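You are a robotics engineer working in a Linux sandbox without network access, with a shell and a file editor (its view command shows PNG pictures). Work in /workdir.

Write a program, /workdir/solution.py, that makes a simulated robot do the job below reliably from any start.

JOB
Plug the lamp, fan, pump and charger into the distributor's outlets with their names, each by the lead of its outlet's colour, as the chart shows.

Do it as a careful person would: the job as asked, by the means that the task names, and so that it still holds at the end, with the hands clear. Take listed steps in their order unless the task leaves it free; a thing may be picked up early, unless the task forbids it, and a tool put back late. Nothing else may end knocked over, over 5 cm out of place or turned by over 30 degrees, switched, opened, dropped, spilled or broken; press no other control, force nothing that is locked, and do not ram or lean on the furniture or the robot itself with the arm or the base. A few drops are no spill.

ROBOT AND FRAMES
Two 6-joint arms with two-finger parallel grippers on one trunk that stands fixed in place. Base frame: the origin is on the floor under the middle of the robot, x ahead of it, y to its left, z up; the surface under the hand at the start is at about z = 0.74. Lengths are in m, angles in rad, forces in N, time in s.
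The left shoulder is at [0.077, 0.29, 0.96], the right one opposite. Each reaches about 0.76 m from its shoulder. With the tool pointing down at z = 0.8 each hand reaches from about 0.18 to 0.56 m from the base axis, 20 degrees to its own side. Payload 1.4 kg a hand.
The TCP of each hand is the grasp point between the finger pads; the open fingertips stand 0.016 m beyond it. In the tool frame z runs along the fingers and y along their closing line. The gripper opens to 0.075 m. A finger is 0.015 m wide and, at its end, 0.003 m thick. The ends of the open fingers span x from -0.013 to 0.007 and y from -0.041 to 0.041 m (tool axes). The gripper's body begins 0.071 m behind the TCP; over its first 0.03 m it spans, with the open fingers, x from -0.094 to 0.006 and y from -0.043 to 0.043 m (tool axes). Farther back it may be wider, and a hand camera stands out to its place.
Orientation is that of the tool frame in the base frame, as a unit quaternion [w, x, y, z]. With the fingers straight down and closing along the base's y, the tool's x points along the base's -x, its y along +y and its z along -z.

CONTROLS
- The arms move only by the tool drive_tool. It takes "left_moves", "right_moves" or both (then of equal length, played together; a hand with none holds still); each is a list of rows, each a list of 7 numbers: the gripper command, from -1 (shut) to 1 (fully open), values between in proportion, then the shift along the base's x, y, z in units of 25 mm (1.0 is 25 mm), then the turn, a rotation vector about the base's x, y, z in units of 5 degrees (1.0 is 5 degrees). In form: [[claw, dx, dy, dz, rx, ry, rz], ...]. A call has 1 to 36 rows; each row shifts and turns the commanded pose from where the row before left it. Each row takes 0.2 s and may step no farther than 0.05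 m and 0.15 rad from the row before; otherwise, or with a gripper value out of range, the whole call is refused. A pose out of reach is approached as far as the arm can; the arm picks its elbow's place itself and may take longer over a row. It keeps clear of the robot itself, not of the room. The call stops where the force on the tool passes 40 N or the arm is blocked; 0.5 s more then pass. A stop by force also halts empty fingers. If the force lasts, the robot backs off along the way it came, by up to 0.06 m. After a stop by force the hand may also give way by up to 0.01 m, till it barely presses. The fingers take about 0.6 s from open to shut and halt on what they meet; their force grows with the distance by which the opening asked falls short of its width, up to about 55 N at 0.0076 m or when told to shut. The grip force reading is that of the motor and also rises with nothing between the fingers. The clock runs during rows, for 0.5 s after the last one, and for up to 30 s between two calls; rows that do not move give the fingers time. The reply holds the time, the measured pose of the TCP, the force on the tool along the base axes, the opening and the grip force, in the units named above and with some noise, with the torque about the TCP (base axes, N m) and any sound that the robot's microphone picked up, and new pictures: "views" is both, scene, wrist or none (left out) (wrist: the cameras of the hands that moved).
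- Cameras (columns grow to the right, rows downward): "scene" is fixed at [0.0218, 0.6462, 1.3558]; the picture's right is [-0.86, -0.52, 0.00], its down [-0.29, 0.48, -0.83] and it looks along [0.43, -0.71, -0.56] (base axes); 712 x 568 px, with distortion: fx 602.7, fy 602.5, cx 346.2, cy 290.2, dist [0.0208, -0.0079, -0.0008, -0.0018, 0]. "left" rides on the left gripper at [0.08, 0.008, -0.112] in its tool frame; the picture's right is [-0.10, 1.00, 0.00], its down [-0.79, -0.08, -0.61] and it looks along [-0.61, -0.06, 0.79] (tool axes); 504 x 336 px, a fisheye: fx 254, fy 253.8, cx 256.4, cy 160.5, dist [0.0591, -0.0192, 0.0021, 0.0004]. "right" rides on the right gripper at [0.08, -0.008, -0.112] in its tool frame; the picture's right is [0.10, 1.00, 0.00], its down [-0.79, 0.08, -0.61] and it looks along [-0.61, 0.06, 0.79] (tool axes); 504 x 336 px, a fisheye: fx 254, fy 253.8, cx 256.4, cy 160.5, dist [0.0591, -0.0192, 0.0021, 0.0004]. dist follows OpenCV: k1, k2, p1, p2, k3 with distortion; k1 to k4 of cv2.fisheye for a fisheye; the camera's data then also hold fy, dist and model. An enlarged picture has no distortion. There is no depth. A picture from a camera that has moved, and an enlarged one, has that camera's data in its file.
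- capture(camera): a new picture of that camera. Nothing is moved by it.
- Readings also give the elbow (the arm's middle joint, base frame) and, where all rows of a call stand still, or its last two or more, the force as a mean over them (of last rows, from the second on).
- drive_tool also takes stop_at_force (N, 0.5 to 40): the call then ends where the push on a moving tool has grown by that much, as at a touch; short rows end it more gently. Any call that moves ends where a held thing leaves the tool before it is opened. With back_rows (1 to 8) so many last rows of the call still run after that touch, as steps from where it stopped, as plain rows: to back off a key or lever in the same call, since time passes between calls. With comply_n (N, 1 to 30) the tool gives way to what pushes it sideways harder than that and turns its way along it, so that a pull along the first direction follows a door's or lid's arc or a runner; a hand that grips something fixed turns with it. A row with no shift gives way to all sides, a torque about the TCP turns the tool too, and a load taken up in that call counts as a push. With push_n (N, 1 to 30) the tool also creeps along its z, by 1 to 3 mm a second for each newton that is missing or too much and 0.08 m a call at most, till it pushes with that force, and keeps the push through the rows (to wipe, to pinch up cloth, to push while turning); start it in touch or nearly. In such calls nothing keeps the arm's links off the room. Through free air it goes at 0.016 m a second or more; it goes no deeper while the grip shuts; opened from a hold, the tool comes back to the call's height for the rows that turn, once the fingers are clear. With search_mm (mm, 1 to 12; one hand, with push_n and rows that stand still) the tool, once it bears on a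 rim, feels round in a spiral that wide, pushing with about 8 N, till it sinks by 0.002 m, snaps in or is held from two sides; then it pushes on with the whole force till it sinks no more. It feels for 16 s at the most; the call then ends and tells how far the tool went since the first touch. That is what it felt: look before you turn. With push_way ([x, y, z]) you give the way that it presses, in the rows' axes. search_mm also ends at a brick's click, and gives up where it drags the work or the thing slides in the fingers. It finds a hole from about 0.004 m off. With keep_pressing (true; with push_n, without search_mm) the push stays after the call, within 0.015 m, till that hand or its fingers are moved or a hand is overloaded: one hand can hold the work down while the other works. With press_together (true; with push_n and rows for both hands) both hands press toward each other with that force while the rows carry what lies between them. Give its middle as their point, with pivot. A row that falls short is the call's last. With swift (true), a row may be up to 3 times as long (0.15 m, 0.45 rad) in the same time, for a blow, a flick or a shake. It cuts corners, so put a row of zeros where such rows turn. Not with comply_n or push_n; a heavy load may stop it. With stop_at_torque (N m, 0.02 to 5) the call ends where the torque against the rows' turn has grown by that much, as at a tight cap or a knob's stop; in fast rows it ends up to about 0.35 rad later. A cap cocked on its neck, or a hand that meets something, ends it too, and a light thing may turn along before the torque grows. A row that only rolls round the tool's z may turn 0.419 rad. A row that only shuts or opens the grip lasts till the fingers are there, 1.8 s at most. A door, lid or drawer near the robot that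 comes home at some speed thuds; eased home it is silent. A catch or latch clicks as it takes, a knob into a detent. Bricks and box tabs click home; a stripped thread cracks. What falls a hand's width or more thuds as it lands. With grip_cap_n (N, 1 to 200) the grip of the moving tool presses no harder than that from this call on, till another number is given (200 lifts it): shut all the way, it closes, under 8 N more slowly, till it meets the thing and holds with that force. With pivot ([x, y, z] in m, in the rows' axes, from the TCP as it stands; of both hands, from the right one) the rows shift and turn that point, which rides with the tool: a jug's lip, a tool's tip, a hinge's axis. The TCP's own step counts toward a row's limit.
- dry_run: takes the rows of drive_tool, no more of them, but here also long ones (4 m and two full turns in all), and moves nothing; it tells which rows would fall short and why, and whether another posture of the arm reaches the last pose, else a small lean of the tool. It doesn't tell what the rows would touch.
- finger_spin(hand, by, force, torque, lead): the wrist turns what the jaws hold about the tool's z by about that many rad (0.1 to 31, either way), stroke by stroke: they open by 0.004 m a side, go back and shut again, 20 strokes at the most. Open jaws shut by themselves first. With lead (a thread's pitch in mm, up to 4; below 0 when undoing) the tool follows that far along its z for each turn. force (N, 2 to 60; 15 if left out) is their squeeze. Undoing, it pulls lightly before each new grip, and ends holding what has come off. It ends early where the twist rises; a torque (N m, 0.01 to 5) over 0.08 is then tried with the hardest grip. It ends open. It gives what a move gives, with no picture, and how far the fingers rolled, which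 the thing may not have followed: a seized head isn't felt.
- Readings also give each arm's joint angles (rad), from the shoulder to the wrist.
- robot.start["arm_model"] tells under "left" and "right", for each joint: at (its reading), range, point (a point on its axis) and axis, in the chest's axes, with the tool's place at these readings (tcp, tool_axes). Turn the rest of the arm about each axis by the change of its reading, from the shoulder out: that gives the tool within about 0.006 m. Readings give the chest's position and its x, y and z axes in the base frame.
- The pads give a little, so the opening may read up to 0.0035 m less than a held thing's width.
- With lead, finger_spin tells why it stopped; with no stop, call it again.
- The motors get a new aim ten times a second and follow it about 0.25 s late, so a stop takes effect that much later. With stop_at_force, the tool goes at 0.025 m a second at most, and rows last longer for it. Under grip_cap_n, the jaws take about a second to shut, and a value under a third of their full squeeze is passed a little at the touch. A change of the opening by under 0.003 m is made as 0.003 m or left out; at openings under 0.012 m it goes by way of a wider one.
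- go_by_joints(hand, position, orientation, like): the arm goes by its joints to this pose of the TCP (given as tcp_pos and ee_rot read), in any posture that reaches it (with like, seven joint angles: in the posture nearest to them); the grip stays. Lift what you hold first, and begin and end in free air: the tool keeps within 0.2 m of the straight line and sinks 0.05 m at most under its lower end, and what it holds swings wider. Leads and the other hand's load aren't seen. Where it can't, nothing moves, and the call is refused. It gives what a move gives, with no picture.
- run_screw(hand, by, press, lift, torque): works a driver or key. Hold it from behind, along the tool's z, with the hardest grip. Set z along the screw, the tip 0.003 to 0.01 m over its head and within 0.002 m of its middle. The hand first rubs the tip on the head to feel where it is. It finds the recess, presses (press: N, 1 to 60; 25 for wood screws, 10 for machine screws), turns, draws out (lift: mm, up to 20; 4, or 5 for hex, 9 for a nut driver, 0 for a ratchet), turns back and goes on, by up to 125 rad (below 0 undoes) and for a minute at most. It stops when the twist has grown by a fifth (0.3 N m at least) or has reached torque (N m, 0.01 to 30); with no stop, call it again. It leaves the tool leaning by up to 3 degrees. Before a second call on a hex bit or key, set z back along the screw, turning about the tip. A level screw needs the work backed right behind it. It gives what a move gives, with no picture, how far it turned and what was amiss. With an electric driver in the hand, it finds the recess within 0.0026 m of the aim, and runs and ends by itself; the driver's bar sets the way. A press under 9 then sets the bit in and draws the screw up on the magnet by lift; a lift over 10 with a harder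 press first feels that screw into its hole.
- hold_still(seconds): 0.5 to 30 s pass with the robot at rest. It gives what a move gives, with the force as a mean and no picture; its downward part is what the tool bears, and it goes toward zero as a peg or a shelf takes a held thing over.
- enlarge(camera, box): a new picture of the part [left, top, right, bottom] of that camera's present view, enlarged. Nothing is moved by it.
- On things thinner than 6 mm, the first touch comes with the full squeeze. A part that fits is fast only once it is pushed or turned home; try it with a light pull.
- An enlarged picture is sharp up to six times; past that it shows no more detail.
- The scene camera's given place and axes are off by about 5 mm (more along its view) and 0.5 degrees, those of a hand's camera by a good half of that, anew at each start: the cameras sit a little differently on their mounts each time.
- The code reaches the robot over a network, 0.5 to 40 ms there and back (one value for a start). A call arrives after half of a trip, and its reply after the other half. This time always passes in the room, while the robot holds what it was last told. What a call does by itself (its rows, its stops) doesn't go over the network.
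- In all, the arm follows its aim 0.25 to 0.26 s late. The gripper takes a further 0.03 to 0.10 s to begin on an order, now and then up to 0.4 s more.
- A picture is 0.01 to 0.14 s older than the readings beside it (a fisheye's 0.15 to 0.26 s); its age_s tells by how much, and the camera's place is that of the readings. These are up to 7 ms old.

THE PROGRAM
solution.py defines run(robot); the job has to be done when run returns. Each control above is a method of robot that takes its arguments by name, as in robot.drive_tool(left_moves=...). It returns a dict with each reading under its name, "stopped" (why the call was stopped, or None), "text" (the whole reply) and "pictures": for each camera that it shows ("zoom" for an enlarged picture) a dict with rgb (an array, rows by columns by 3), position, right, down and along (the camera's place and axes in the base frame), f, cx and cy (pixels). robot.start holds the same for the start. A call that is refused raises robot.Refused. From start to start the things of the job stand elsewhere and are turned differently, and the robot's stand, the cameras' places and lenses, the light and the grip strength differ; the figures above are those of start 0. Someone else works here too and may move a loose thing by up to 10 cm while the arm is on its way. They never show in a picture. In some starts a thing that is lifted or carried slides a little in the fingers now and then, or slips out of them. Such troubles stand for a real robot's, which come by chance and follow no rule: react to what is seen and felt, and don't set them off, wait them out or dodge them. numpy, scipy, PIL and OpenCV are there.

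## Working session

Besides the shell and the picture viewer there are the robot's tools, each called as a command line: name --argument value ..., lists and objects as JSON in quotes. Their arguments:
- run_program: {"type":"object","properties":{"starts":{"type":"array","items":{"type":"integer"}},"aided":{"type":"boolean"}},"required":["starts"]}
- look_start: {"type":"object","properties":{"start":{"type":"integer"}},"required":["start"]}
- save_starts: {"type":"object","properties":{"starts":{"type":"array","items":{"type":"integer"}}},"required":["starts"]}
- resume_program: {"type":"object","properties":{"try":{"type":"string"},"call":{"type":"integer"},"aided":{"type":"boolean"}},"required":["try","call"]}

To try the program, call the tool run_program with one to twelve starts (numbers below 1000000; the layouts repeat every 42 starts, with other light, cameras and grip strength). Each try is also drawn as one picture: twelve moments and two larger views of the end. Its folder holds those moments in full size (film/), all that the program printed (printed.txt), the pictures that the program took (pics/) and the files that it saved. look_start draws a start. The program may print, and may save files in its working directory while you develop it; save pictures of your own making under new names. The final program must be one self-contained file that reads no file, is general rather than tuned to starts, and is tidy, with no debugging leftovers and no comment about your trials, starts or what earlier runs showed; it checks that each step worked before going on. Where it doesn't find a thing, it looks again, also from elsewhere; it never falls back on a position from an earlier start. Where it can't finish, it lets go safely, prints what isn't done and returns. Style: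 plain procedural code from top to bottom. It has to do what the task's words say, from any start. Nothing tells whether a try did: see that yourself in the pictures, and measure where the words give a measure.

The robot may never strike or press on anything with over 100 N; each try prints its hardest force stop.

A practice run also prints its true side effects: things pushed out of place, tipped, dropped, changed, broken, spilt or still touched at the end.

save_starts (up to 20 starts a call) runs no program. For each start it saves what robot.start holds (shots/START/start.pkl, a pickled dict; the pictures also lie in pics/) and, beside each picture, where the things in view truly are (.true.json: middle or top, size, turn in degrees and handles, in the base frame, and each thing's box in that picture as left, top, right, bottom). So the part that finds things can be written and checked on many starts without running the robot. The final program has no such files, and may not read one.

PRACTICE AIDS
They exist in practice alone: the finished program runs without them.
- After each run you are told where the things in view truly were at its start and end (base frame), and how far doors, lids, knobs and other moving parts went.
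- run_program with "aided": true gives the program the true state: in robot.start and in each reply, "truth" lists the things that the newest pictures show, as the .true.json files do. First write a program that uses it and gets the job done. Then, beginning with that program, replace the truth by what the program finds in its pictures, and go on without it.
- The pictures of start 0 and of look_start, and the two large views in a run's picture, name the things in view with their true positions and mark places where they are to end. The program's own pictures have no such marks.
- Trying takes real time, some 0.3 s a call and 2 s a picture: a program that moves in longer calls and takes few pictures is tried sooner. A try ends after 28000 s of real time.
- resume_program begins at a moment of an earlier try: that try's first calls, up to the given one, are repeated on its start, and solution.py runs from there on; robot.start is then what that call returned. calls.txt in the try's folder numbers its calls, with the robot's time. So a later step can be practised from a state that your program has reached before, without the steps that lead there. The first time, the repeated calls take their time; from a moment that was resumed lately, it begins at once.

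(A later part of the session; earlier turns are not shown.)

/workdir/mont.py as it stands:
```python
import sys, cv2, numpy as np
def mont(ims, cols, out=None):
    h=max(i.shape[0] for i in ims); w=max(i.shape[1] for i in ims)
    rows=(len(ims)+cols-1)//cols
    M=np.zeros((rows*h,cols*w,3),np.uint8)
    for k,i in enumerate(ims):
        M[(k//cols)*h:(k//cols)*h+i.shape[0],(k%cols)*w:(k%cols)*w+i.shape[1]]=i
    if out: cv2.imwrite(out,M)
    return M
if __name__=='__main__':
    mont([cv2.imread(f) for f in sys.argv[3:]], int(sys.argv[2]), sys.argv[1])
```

```bash
cd /workdir; ls -R runs/004_start0; cat runs/004_start0/calls.txt | cut -c1-200; head -3 runs/004_start0/printed.txt; cd runs/004_start0/pics; python3 ../../../mont.py /workdir/v/a.png 3 $(ls *.png | grep -v scene)
```

```text
runs/004_start0:
calls.txt
film
film.png
log.pkl
pics
printed.txt
solution.py

runs/004_start0/film:
00_0s.png
01_2s.png
02_2s.png
03_8s.png
04_9s.png
05_9s.png
06_13s.png
07_13s.png
08_17s.png
09_18s.png
10_18s.png
11_18s.png

runs/004_start0/pics:
000_left.json
000_left.png
000_right.json
000_right.png
000_scene.json
000_scene.png
001_left.json
001_left.png
001_scene.json
001_scene.png
005_right.json
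005_right.png
005_scene.json
005_scene.png
006_left.json
006_left.png
006_scene.json
006_scene.png
007_zoom.json
007_zoom.png
008_zoom.json
008_zoom.png
010_left.json
010_left.png
010_scene.json
010_scene.png
011_zoom.json
011_zoom.png
012_left.json
012_left.png
012_scene.json
012_scene.png
013_left.json
013_left.png
013_scene.json
013_scene.png
014_zoom.json
014_zoom.png
1 2.1 s drive_tool
2 3.3 s drive_tool
3 4.4 s drive_tool
4 5.5 s drive_tool
5 7.6 s drive_tool
6 9.4 s drive_tool
7 9.4 s enlarge
8 9.4 s enlarge
9 10.7 s drive_tool
10 13.3 s drive_tool
11 13.3 s enlarge
12 16.8 s drive_tool
13 18.1 s drive_tool
14 18.2 s enlarge
15 18.2 s dry_run
left 2.1 None err mm [1.5 0.  0. ] [-0.04 -0.24  0.11] [0.9, 0.3, -0.1] [0.131, -0.159, 0.0, 2.599, 0.005, 1.656, 0.101]
time: 2.1
left_tcp_pos: [0.3615, 0.27, 0.86]
```

View /workdir/v/a.png

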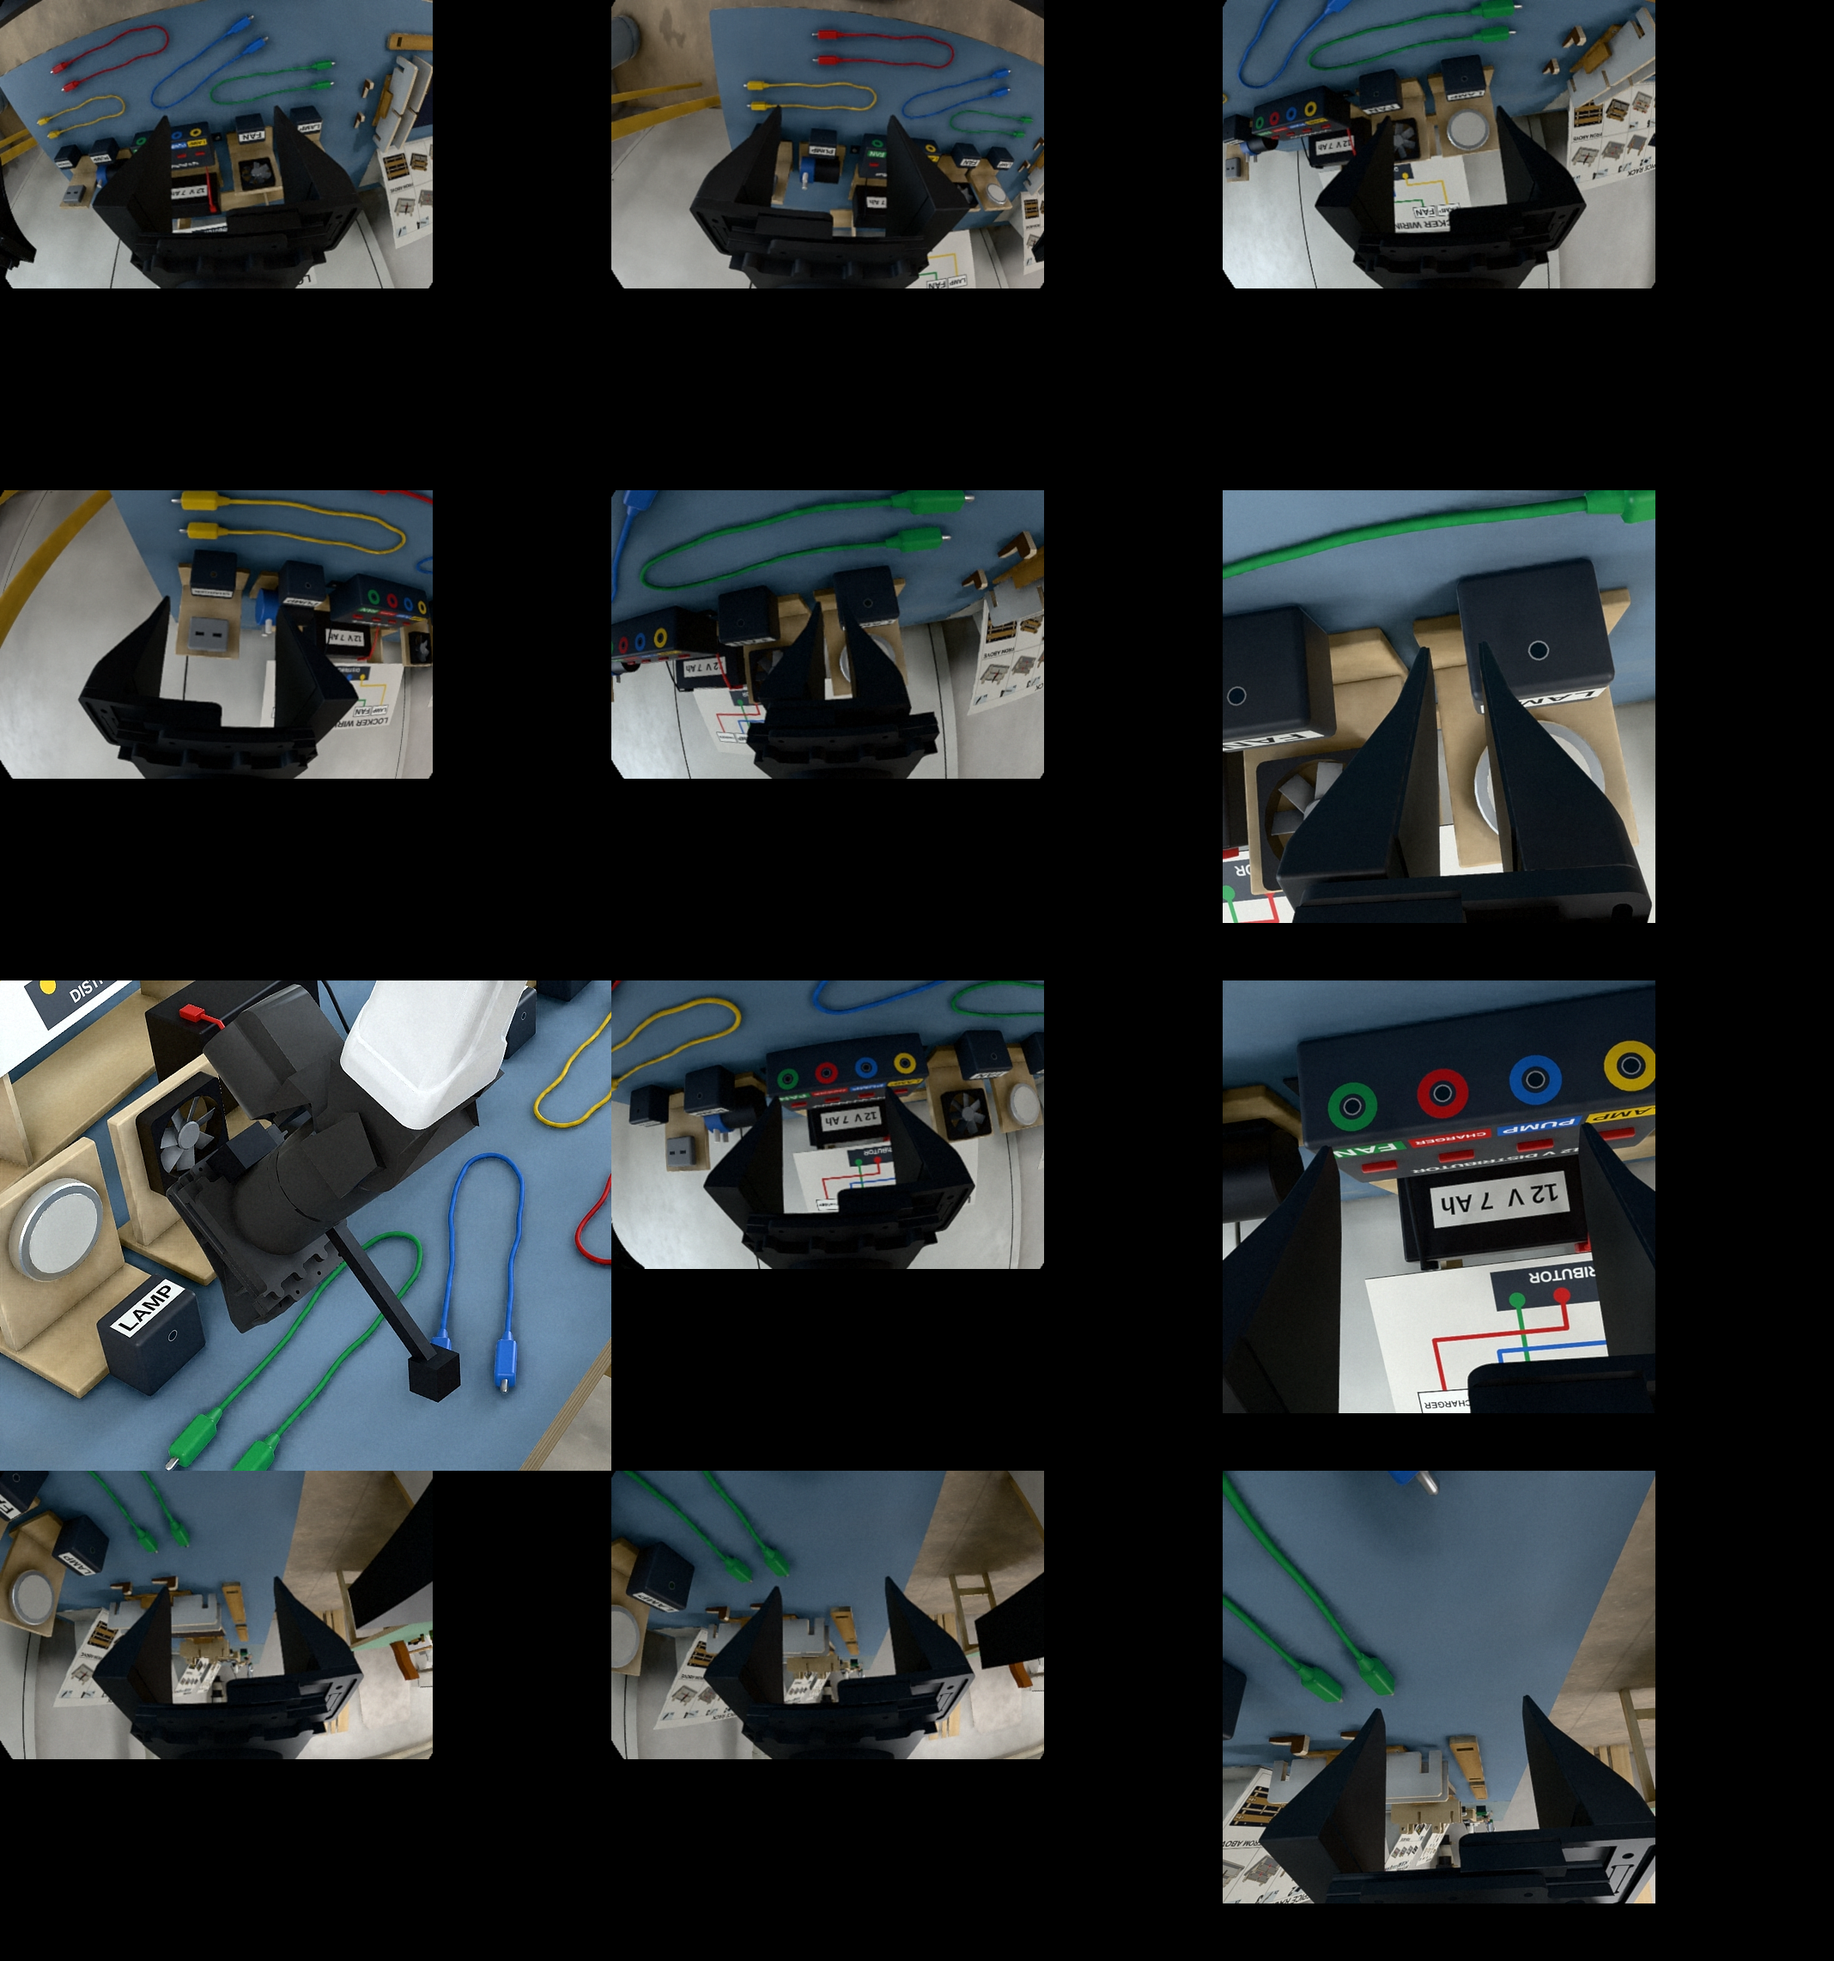

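View /workdir/runs/004_start0/film.png

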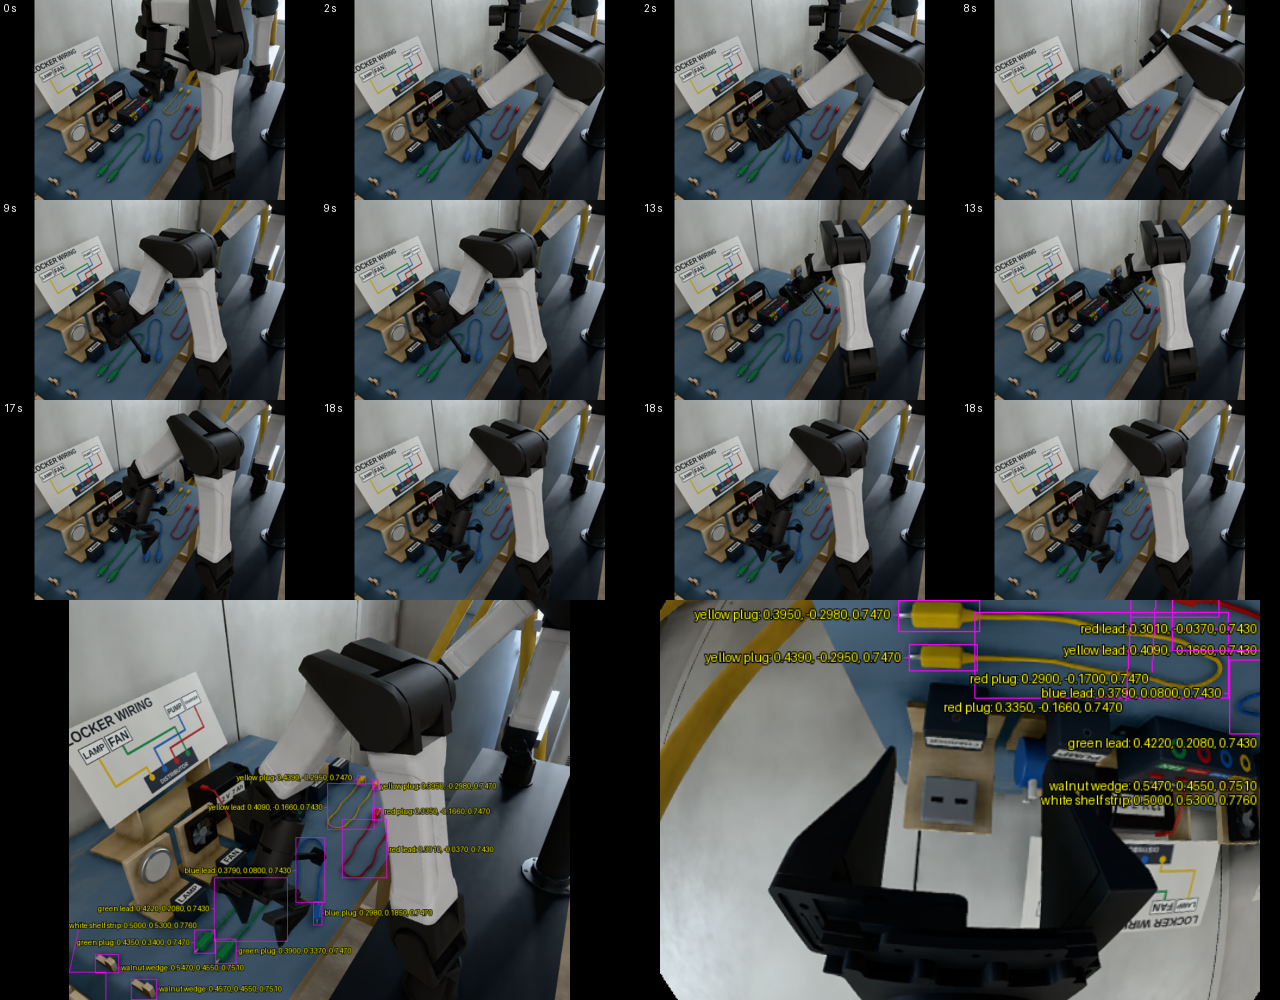

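```bash
cd /workdir; cat > solution.py <<'E'
import numpy as np, pickle, time
from scipy.spatial.transform import Rotation as Rot
def pose(r,h):
    q=r[h+'_ee_rot']; return np.array(r[h+'_tcp_pos']),Rot.from_quat([q[1],q[2],q[3],q[0]]).as_matrix()
def tool(yaw,pitch):
    return (Rot.from_euler('z',yaw,degrees=True)*Rot.from_euler('y',180-pitch,degrees=True)).as_matrix()
def proj(p,P):
    R=np.array([p['right'],p['down'],p['along']]); q=(np.array(P)-p['position'])@R.T
    x=q[...,0]/q[...,2]; y=q[...,1]/q[...,2]; d=p.get('dist')
    if p.get('model')=='fisheye':
        r=np.hypot(q[...,0],q[...,1]); th=np.arctan2(r,q[...,2]); td=th*(1+d[0]*th**2+d[1]*th**4+d[2]*th**6+d[3]*th**8)
        x=q[...,0]/np.maximum(r,1e-9)*td; y=q[...,1]/np.maximum(r,1e-9)*td
    return np.stack([p['f']*x+p['cx'],p.get('fy',p['f'])*y+p['cy']],-1)
def run(robot):
    log=[robot.start]
    cmd={h:pose(robot.start,h) for h in ('left','right')}
    def go(h,p,R,g=1,views='none'):
        p=np.array(p); d=p-cmd[h][0]; w=Rot.from_matrix(R@cmd[h][1].T).as_rotvec()
        n=int(max(np.linalg.norm(d)/0.035,np.linalg.norm(w)/0.13))+1
        rows=[[g,*(d/n/0.025),*(np.degrees(w)/n/5)]]*n+[[g,0,0,0,0,0,0]]*2
        r=robot.drive_tool(**{h+'_moves':rows},views=views); cmd[h]=(p,R)
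        q,Q=pose(r,h); print(len(log),h,r['time'],r['stopped'],'err mm',np.round((q-p)*1e3,1),np.round(np.degrees(Rot.from_matrix(Q@R.T).as_rotvec()),2),r[h+'_force'],r[h+'_joint angles'])
        log.append(r); return r
    def zoom(c,box):
        r=robot.enlarge(camera=c,box=[int(b) for b in box]); log.append(r); return r
    sc=robot.start['pictures']['scene']
    def szoom(P,half):
        u,v=proj(sc,P); h=half*sc['f']/np.linalg.norm(np.array(P)-sc['position'])
        return zoom('scene',[max(0,u-h),max(0,v-h),min(711,u+h),min(567,v+h)])
    go('left',[0.36,0.1,0.92],tool(70,0),g=-1)
    szoom([0.36,0.1,0.98],0.14)
    szoom([0.36,0.1,0.95],0.06)
    go('left',[0.22,0.50,0.95],tool(0,0))
    go('right',[0.22,-0.50,0.95],tool(0,0),views='scene')
    for y in (0.22,0.0,-0.24): szoom([0.54,y,0.78],0.13)
    for t in robot.start['truth']:
        if t['name']=='green plug': szoom(t['centre'],0.05); break
    for h,s in (('left',1),('right',-1)):
        for p,yaw,pitch in (([0.36,0.25,0.93],0,0),([0.42,0.25,0.82],0,10),([0.42,0.14,0.80],0,10),([0.42,0.0,0.80],0,10),([0.42,-0.05,0.80],0,20),([0.40,0.1,0.82],-30,20),([0.35,0.1,0.86],30,0),([0.38,0.25,0.82],-60,0),([0.3,0.25,0.85],-90,0),([0.3,0.35,0.85],-30,10)):
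            go(h,np.array(p)*[1,s,1],tool(yaw*s,pitch),views='wrist')
            if yaw==0: zoom(h,[130,40,390,230])
        go(h,[0.22,0.50*s,0.95],tool(0,0))
    pickle.dump(log,open('log.pkl','wb'))
E
```

```text
(no output)
```

run_program --starts '[0,9,13]' --aided true

```text
start 0: the program ran to its end; ended at 58 s after 41 calls; force stops 0; side effects: none; picture: runs/005_start0/film.png
truly, at the start (base frame, m): yellow lead middle [0.409, -0.166, 0.743]; yellow plug middle [0.395, -0.298, 0.747], turned -176.0 degrees; yellow plug middle [0.439, -0.295, 0.747], turned -176.0 degrees; green lead middle [0.422, 0.208, 0.743]; green plug middle [0.39, 0.337, 0.747], turned 4.0 degrees; green plug middle [0.435, 0.34, 0.747], turned 4.0 degrees; blue lead middle [0.379, 0.08, 0.743]; blue plug middle [0.298, 0.185, 0.747], turned 28.0 degrees; blue plug middle [0.337, 0.206, 0.747], turned 28.0 degrees; red lead middle [0.301, -0.037, 0.743]; red plug middle [0.29, -0.17, 0.747], turned -175.0 degrees; red plug middle [0.335, -0.166, 0.747], turned -175.0 degrees; walnut wedge middle [0.457, 0.455, 0.751], turned 0.0 degrees
truly, at the end (base frame, m): yellow lead middle [0.409, -0.166, 0.743]; yellow plug middle [0.395, -0.298, 0.747], turned -176.0 degrees; yellow plug middle [0.439, -0.295, 0.747], turned -176.0 degrees; green lead middle [0.422, 0.208, 0.743]; green plug middle [0.39, 0.337, 0.747], turned 4.0 degrees; green plug middle [0.435, 0.34, 0.747], turned 4.0 degrees; blue lead middle [0.379, 0.08, 0.743]; blue plug middle [0.298, 0.185, 0.747], turned 28.0 degrees; blue plug middle [0.337, 0.206, 0.747], turned 28.0 degrees; red lead middle [0.301, -0.037, 0.743]; red plug middle [0.29, -0.17, 0.747], turned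 -175.0 degrees; red plug middle [0.335, -0.166, 0.747], turned -175.0 degrees; oak guard rail middle [0.345, 0.62, 0.744], turned -90.0 degrees; step ladder middle [0.339, -0.717, 0.957], turned -90.0 degrees; walnut wedge middle [0.457, 0.455, 0.751], turned 0.0 degrees; white shelf strip middle [0.5, 0.53, 0.776], turned 0.0 degrees
  -0.21  0.12] [-1.2, -0.3, 0.0] [0.675, 0.909, 0.0, 1.206, 0.888, 1.682, 0.67]
18 left 19.2 None err mm [0.  0.5 2.7] [-0.25 -0.15  0.07] [-1.1, 0.3, 0.5] [0.792, 0.92, 0.0, 1.19, 0.777, 1.815, 0.763]
20 left 21.1 None err mm [ 0.   0.6 -1.9] [ 0.4  -0.01  0.41] [0.5, 0.7, -0.7] [0.534, 0.476, 0.0, 1.901, 0.419, 1.581, 0.014]
21 left 23.9 None err mm [-0.7  1.5 -2.1] [0.52 0.26 0.13] [0.6, 0.5, -0.5] [0.497, 0.476, 0.0, 1.728, 0.946, 1.578, 1.023]
22 left 27.4 None err mm [-1.1  0.3 -0.1] [0.06 0.1  0.16] [0.3, 0.0, 0.4] [0.251, 0.471, 0.0, 1.906, 0.766, 1.571, -0.791]
23 left 29.3 None err mm [ 1.6  0.6 -0.7] [-0.24 -0.24  0.65] [0.8, 0.8, -0.5] [0.367, 0.091, 0.0, 2.276, 0.77, 1.569, -1.192]
24 left 32.0 None err mm [-0.6  0.9 -0.5] [ 0.15 -0.01  0.35] [-0.5, -0.4, -0.2] [-0.171, 0.035, 0.0, 2.316, 0.654, 1.461, -0.681]
25 left 34.2 None err mm [ 0.  -1.5 -0.3] [ 0.23 -0.34  0.34] [0.3, -0.6, -0.2] [-0.773, 0.051, 0.0, 1.894, 1.192, 1.569, -0.766]
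26 right 36.9 None err mm [19.7 33.4 16. ] [-0.8  -1.26  6.99] [-1.4, -0.7, 0.2] [0.248, 0.38, 0.0, 1.503, 1.241, 1.588, 0.126]
28 right 38.6 None err mm [21.3 33.9 17.1] [-2.3  -1.5   6.59] [-0.1, -0.4, 0.6] [0.23, 0.55, 0.0, 1.686, 0.716, 1.634, 0.108]
30 right 40.4 None err mm [20.5 33.2 16.3] [-2.32 -1.27  6.82] [-0.7, -0.1, 0.8] [0.476, 0.723, 0.0, 1.485, 0.766, 1.676, 0.346]
32 right 42.3 None err mm [21.4 33.1 17.2] [-2.2  -1.16  6.72] [-0.9, -0.9, -0.8] [0.716, 1.121, 0.0, 0.742, 1.141, 1.71, 0.586]
34 right 43.6 None err mm [20.3 33.  17.2] [-3.28 -0.77  6.06] [-1.3, -1.3, 1.4] [0.824, 1.171, 0.0, 0.651, 1.08, 1.847, 0.674]
36 right 45.6 None err mm [20.9 31.4 13.6] [-2.87 -2.44  5.73] [0.1, 1.2, -0.2] [0.595, 0.555, 0.0, 1.71, 0.518, 1.623, -0.049]
37 right 48.3 None err mm [20.4 32.3 15.2] [-1.98 -0.3   6.93] [-0.2, -0.1, 0.3] [0.564, 0.602, 0.0, 1.454, 1.096, 1.602, 0.967]
38 right 51.8 None err mm [20.  32.5 13.3] [-0.06 -1.49  6.49] [-0.7, 0.3, 0.2] [0.335, 0.508, 0.0, 1.784, 0.824, 1.58, -0.827]
39 right 53.8 None err mm [21.8 32.3 13.8] [ 0.65 -1.3   6.32] [-0.2, 0.7, -0.9] [0.454, 0.14, 0.0, 2.154, 0.824, 1.567, -1.225]
40 right 56.5 None err mm [20.6 32.9 14.6] [-1.58 -1.89  6.81] [0.9, -0.7, 0.0] [-0.016, 0.035, 0.0, 2.25, 0.684, 1.491, -0.653]
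41 right 58.4 stopped in row 7 (right hand): the arm was blocked (forearm on something outside); the commanded pose is now the measured one err mm [28.3 48.   6.3] [-1.15 -1.84  9.64] [-0.2, -0.1, 0.0] [-0.56, -0.026, 0.0, 1.941, 1.189, 1.567, -0.73]

start 9: the program ran to its end; ended at 58 s after 41 calls; force stops 0; side effects: none; picture: runs/005_start9/film.png
truly, at the start (base frame, m): yellow lead middle [0.425, -0.127, 0.743]; yellow plug middle [0.406, -0.259, 0.747], turned -179.0 degrees; yellow plug middle [0.451, -0.258, 0.747], turned -179.0 degrees; green lead middle [0.405, 0.103, 0.743]; green plug middle [0.403, 0.236, 0.747], turned -9.0 degrees; green plug middle [0.448, 0.229, 0.747], turned -9.0 degrees; blue lead middle [0.343, 0.254, 0.743]; blue plug middle [0.367, 0.385, 0.747], turned -20.0 degrees; blue plug middle [0.41, 0.369, 0.747], turned -20.0 degrees; red lead middle [0.294, -0.148, 0.743]; red plug middle [0.281, -0.28, 0.747], turned -176.0 degrees; red plug middle [0.326, -0.277, 0.747], turned -176.0 degrees
truly, at the end (base frame, m): yellow lead middle [0.425, -0.127, 0.743]; yellow plug middle [0.406, -0.259, 0.747], turned -179.0 degrees; yellow plug middle [0.451, -0.258, 0.747], turned -179.0 degrees; green lead middle [0.405, 0.103, 0.743]; green plug middle [0.403, 0.236, 0.747], turned -9.0 degrees; green plug middle [0.448, 0.229, 0.747], turned -9.0 degrees; blue lead middle [0.343, 0.254, 0.743]; blue plug middle [0.367, 0.385, 0.747], turned -20.0 degrees; blue plug middle [0.41, 0.369, 0.747], turned -20.0 degrees; red lead middle [0.294, -0.148, 0.743]; red plug middle [0.281, -0.28, 0.747], turned -176.0 degrees; red plug middle [0.326, -0.277, 0.747], turned -176.0 degrees; oak guard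 rail middle [0.345, 0.62, 0.744], turned -90.0 degrees; step ladder middle [0.338, -0.714, 0.957], turned -90.0 degrees; walnut wedge middle [0.457, 0.455, 0.751], turned 0.0 degrees; white shelf strip middle [0.5, 0.53, 0.776], turned 0.0 degrees
0.24  0.02  0.09] [-0.1, 0.1, -0.1] [0.407, 0.642, 0.0, 1.696, 0.642, 1.637, 0.403]
16 left 17.7 None err mm [ 1.3 -2.2  2. ] [-0.24  0.02  0.09] [-0.6, 1.2, 0.0] [0.677, 0.922, 0.0, 1.183, 0.899, 1.677, 0.67]
18 left 19.0 None err mm [-0.7 -1.3  1.9] [0.07 0.19 0.25] [-1.4, 1.4, 0.6] [0.796, 0.935, 0.0, 1.164, 0.798, 1.819, 0.77]
20 left 21.0 None err mm [ 0.8 -0.8 -2.8] [ 0.54 -0.28  0.57] [0.1, -1.2, -0.6] [0.538, 0.483, 0.0, 1.895, 0.417, 1.59, 0.017]
21 left 23.7 None err mm [-1.  -0.3 -3. ] [ 0.61 -0.07  0.13] [0.3, -0.3, -0.6] [0.503, 0.476, 0.0, 1.731, 0.939, 1.58, 1.028]
22 left 27.2 None err mm [-1.7 -2.7 -1.4] [0.21 0.14 0.51] [-1.3, 0.2, -0.6] [0.262, 0.475, 0.0, 1.906, 0.763, 1.573, -0.778]
23 left 29.2 None err mm [ 0.1 -2.1 -2.3] [0.16 0.   0.49] [0.0, -0.5, -0.3] [0.38, 0.098, 0.0, 2.278, 0.768, 1.573, -1.182]
24 left 31.9 None err mm [-0.8 -1.5 -0.6] [ 0.14 -0.01  0.46] [-0.6, -1.2, -0.4] [-0.161, 0.031, 0.0, 2.32, 0.653, 1.464, -0.67]
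25 left 34.0 None err mm [ 0.7 -1.7 -0.7] [0.23 0.   0.34] [-1.0, 0.0, -0.1] [-0.768, 0.056, 0.0, 1.89, 1.192, 1.573, -0.761]
26 right 36.7 None err mm [18.7 46.1 13.9] [-0.34 -0.46  6.65] [-0.7, -0.2, 0.4] [0.276, 0.401, 0.0, 1.482, 1.25, 1.58, 0.161]
28 right 38.5 None err mm [17.1 45.7 15.1] [-1.81 -0.46  6.17] [0.1, 0.0, -0.1] [0.257, 0.562, 0.0, 1.674, 0.731, 1.628, 0.141]
30 right 40.2 None err mm [18.  43.6 15.8] [-1.6  -0.58  6.42] [-0.3, 0.3, 1.3] [0.494, 0.74, 0.0, 1.454, 0.787, 1.667, 0.372]
32 right 42.2 None err mm [18.1 44.5 18.6] [-1.71 -0.35  6.41] [-1.3, -1.1, -0.7] [0.731, 1.18, 0.0, 0.62, 1.215, 1.698, 0.609]
34 right 43.5 None err mm [19.5 45.  17.6] [-2.54 -0.08  5.84] [0.8, 1.8, 0.0] [0.834, 1.276, 0.0, 0.44, 1.189, 1.833, 0.693]
36 right 45.5 None err mm [19.3 43.6 13.4] [-2.52 -1.49  5.69] [1.8, 1.2, -0.9] [0.616, 0.579, 0.0, 1.669, 0.545, 1.616, -0.024]
37 right 48.2 None err mm [18.5 44.2 15.1] [-0.92  0.13  6.46] [0.6, 0.3, 0.3] [0.581, 0.62, 0.0, 1.429, 1.103, 1.583, 0.991]
38 right 51.7 None err mm [17.4 45.4 12.6] [-0.44 -0.39  6.33] [0.0, 0.4, -0.6] [0.37, 0.532, 0.0, 1.751, 0.853, 1.581, -0.789]
39 right 53.6 None err mm [20.4 45.8 13.1] [ 0.08 -0.89  6.  ] [1.2, 0.4, 0.1] [0.503, 0.169, 0.0, 2.124, 0.834, 1.576, -1.173]
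40 right 56.4 None err mm [18.3 45.4 13.1] [-1.91 -0.89  6.18] [0.8, -0.1, 0.0] [0.035, 0.044, 0.0, 2.246, 0.693, 1.504, -0.595]
41 right 58.5 None err mm [19.4 53.2 13.9] [-0.34  0.57  8.02] [0.5, 1.5, -0.6] [-0.557, -0.024, 0.0, 1.916, 1.257, 1.581, -0.696]

start 13: the program ran to its end; ended at 59 s after 41 calls; force stops 0; side effects: none; picture: runs/005_start13/film.png
truly, at the start (base frame, m): yellow lead middle [0.371, -0.217, 0.744]; yellow plug middle [0.402, -0.346, 0.747], turned -156.0 degrees; yellow plug middle [0.445, -0.328, 0.747], turned -161.0 degrees; green lead middle [0.386, 0.05, 0.743]; green plug middle [0.382, 0.183, 0.747], turned -8.0 degrees; green plug middle [0.427, 0.176, 0.747], turned -8.0 degrees; blue lead middle [0.301, -0.03, 0.743]; blue plug middle [0.275, 0.101, 0.747], turned 1.0 degrees; blue plug middle [0.32, 0.102, 0.747], turned 1.0 degrees; red lead middle [0.354, -0.208, 0.745]; red plug middle [0.297, -0.329, 0.747], turned 162.0 degrees; red plug middle [0.344, -0.34, 0.747], turned 162.0 degrees; walnut wedge middle [0.457, 0.355, 0.751], turned 0.0 degrees
truly, at the end (base frame, m): yellow lead middle [0.371, -0.217, 0.744]; yellow plug middle [0.402, -0.346, 0.747], turned -156.0 degrees; yellow plug middle [0.445, -0.328, 0.747], turned -161.0 degrees; green lead middle [0.386, 0.05, 0.743]; green plug middle [0.382, 0.183, 0.747], turned -8.0 degrees; green plug middle [0.427, 0.176, 0.747], turned -8.0 degrees; blue lead middle [0.301, -0.03, 0.743]; blue plug middle [0.275, 0.101, 0.747], turned 1.0 degrees; blue plug middle [0.32, 0.102, 0.747], turned 1.0 degrees; red lead middle [0.354, -0.208, 0.745]; red plug middle [0.297, -0.329, 0.747], turned 162.0 degrees; red plug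 middle [0.344, -0.34, 0.747], turned 162.0 degrees; oak guard rail middle [0.345, 0.52, 0.744], turned -90.0 degrees; step ladder middle [0.337, -0.814, 0.957], turned -90.0 degrees; white shelf strip middle [0.5, 0.485, 0.776], turned 0.0 degrees; white shelf strip middle [0.5, 0.43, 0.776], turned 0.0 degrees
0.7 1.2] [-0.33  0.02 -0.14] [0.2, 0.8, -0.4] [0.4, 0.635, 0.0, 1.702, 0.641, 1.632, 0.391]
16 left 17.5 None err mm [ 0.7 -0.3  1.1] [-0.44  0.13 -0.27] [-1.9, 0.9, 0.5] [0.674, 0.915, 0.0, 1.201, 0.887, 1.672, 0.661]
18 left 18.9 None err mm [0.2 1.  1.5] [-0.23  0.19 -0.04] [-0.2, 0.7, -0.1] [0.789, 0.925, 0.0, 1.185, 0.78, 1.81, 0.759]
20 left 20.9 None err mm [ 1.   0.4 -0.4] [0.57 0.2  0.45] [0.5, -0.6, -0.1] [0.534, 0.48, 0.0, 1.888, 0.431, 1.583, 0.014]
21 left 23.6 None err mm [-1.1  0.5 -1.5] [ 0.27  0.31 -0.09] [0.4, 0.0, -0.5] [0.497, 0.475, 0.0, 1.726, 0.948, 1.573, 1.019]
22 left 27.1 None err mm [-1.4 -0.3 -1.2] [0.43 0.28 0.1 ] [1.3, -0.9, -0.9] [0.257, 0.476, 0.0, 1.904, 0.768, 1.578, -0.789]
23 left 29.1 None err mm [ 1.2  0.2 -1. ] [ 0.08 -0.08  0.4 ] [0.2, 0.1, -0.8] [0.372, 0.094, 0.0, 2.276, 0.771, 1.574, -1.19]
24 left 31.8 None err mm [-1.7 -0.1 -0.8] [ 0.1   0.47 -0.26] [0.3, 0.8, 0.6] [-0.166, 0.038, 0.0, 2.314, 0.661, 1.464, -0.684]
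25 left 33.9 None err mm [ 0.3 -0.8 -0.9] [ 0.23 -0.34  0.  ] [-0.2, 0.4, -1.4] [-0.773, 0.052, 0.0, 1.894, 1.189, 1.569, -0.773]
26 right 36.7 None err mm [-1.   0.7  0.2] [0.23 0.23 0.34] [-0.1, -0.3, 0.0] [0.145, 0.304, 0.0, 1.674, 1.168, 1.567, 0.14]
28 right 38.4 None err mm [1.9 1.9 2. ] [ 0.11 -0.1   0.01] [0.9, 0.2, -0.4] [0.138, 0.503, 0.0, 1.826, 0.637, 1.593, 0.134]
30 right 40.2 None err mm [0.4 0.7 1.8] [ 0.09 -0.1   0.24] [-0.6, 0.7, -0.1] [0.405, 0.637, 0.0, 1.698, 0.644, 1.637, 0.394]
32 right 42.2 None err mm [ 0.1 -1.1  1.4] [-0.02  0.13  0.23] [-1.9, -2.3, -1.0] [0.674, 0.911, 0.0, 1.203, 0.892, 1.677, 0.661]
34 right 43.5 None err mm [1.  0.2 1.9] [0.21 0.08 0.15] [-0.8, 1.0, 0.8] [0.791, 0.932, 0.0, 1.171, 0.787, 1.812, 0.757]
36 right 45.5 None err mm [ 0.4  0.9 -1.7] [-0.44 -0.02 -0.19] [1.1, 0.3, -0.2] [0.536, 0.482, 0.0, 1.894, 0.422, 1.583, 0.014]
37 right 48.2 None err mm [-1.9 -0.9 -3.6] [-0.35  0.45  0.2 ] [-0.1, 1.0, -0.9] [0.499, 0.478, 0.0, 1.731, 0.942, 1.574, 1.019]
38 right 51.8 None err mm [-0.8  1.1 -2.2] [-0.07  0.36 -0.1 ] [0.1, -0.3, -0.3] [0.255, 0.48, 0.0, 1.902, 0.766, 1.571, -0.791]
39 right 53.7 None err mm [ 1.4  0.8 -1.8] [ 0.08 -0.41 -0.49] [0.7, 0.3, -1.1] [0.375, 0.093, 0.0, 2.279, 0.763, 1.573, -1.189]
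40 right 56.5 None err mm [-1.   0.5 -1.1] [-0.37  0.16  0.23] [0.4, 0.7, 0.7] [-0.162, 0.035, 0.0, 2.32, 0.653, 1.466, -0.682]
41 right 58.6 None err mm [-0.1  1.6 -0.6] [0.   0.11 0.  ] [-0.3, 0.3, -0.6] [-0.77, 0.056, 0.0, 1.89, 1.197, 1.573, -0.77]
```

```bash
cd /workdir; head -8 runs/005_start0/printed.txt; cd runs/005_start0/pics; python3 ../../../mont.py /workdir/v/a.png 3 002_zoom.png 003_zoom.png 009_zoom.png 006_zoom.png 007_zoom.png 008_zoom.png; cd ../../005_start9/pics;  python3 ../../../mont.py /workdir/v/b.png 3 002_zoom.png 003_zoom.png 009_zoom.png 006_zoom.png 007_zoom.png 008_zoom.png
```

```text
1 left 3.0 None err mm [0.5 0.3 1.5] [-0.18 -0.54  0.05] [0.4, 0.6, 0.0] [0.466, 0.321, 0.0, 1.684, 1.127, 1.571, 1.688]
4 left 6.5 None err mm [-0.3  1.3  0.6] [ 0.23 -0.23  0.46] [-1.1, -1.7, -0.4] [-0.778, 0.058, 0.0, 1.881, 1.197, 1.573, -0.773]
5 right 9.5 stopped in row 13 (right hand): the arm was blocked (forearm on something outside); the commanded pose is now the measured one err mm [24.6 42.5 16.7] [-0.92 -0.46  9.52] [0.9, 0.0, -1.1] [-0.578, -0.009, 0.0, 1.885, 1.25, 1.578, -0.744]
10 left 12.3 None err mm [-0.7 -1.1  1.4] [-0.34 -0.23  0.23] [-0.6, -0.6, 0.3] [0.143, 0.297, 0.0, 1.677, 1.164, 1.564, 0.148]
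12 left 14.1 None err mm [ 0.2 -0.3  1.5] [ 0.09 -0.33  0.24] [0.8, 0.3, 0.5] [0.134, 0.496, 0.0, 1.838, 0.628, 1.597, 0.136]
14 left 15.9 None err mm [ 1.2 -0.2  2.3] [-0.01 -0.44  0.11] [0.0, 0.4, 0.8] [0.405, 0.634, 0.0, 1.698, 0.642, 1.642, 0.4]
16 left 17.8 None err mm [0.  0.7 2. ] [ 0.1  -0.21  0.12] [-1.2, -0.3, 0.0] [0.675, 0.909, 0.0, 1.206, 0.888, 1.682, 0.67]
18 left 19.2 None err mm [0.  0.5 2.7] [-0.25 -0.15  0.07] [-1.1, 0.3, 0.5] [0.792, 0.92, 0.0, 1.19, 0.777, 1.815, 0.763][ WARN:0@0.043] global loadsave.cpp:275 findDecoder imread_('006_zoom.png'): can't open/read file: check file path/integrity
Traceback (most recent call last):
  File "/workdir/runs/005_start0/pics/../../../mont.py", line 11, in <module>
    mont([cv2.imread(f) for f in sys.argv[3:]], int(sys.argv[2]), sys.argv[1])
    ~~~~^^^^^^^^^^^^^^^^^^^^^^^^^^^^^^^^^^^^^^^^^^^^^^^^^^^^^^^^^^^^^^^^^^^^^^
  File "/workdir/runs/005_start0/pics/../../../mont.py", line 3, in mont
    h=max(i.shape[0] for i in ims); w=max(i.shape[1] for i in ims)
  File "/workdir/runs/005_start0/pics/../../../mont.py", line 3, in <genexpr>
    h=max(i.shape[0] for i in ims); w=max(i.shape[1] for i in ims)
          ^^^^^^^
AttributeError: 'NoneType' object has no attribute 'shape'
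[ WARN:0@0.036] global loadsave.cpp:275 findDecoder imread_('006_zoom.png'): can't open/read file: check file path/integrity
Traceback (most recent call last):
  File "/workdir/runs/005_start9/pics/../../../mont.py", line 11, in <module>
    mont([cv2.imread(f) for f in sys.argv[3:]], int(sys.argv[2]), sys.argv[1])
    ~~~~^^^^^^^^^^^^^^^^^^^^^^^^^^^^^^^^^^^^^^^^^^^^^^^^^^^^^^^^^^^^^^^^^^^^^^
  File "/workdir/runs/005_start9/pics/../../../mont.py", line 3, in mont
    h=max(i.shape[0] for i in ims); w=max(i.shape[1] for i in ims)
  File "/workdir/runs/005_start9/pics/../../../mont.py", line 3, in <genexpr>
    h=max(i.shape[0] for i in ims); w=max(i.shape[1] for i in ims)
          ^^^^^^^
AttributeError: 'NoneType' object has no attribute 'shape'
```

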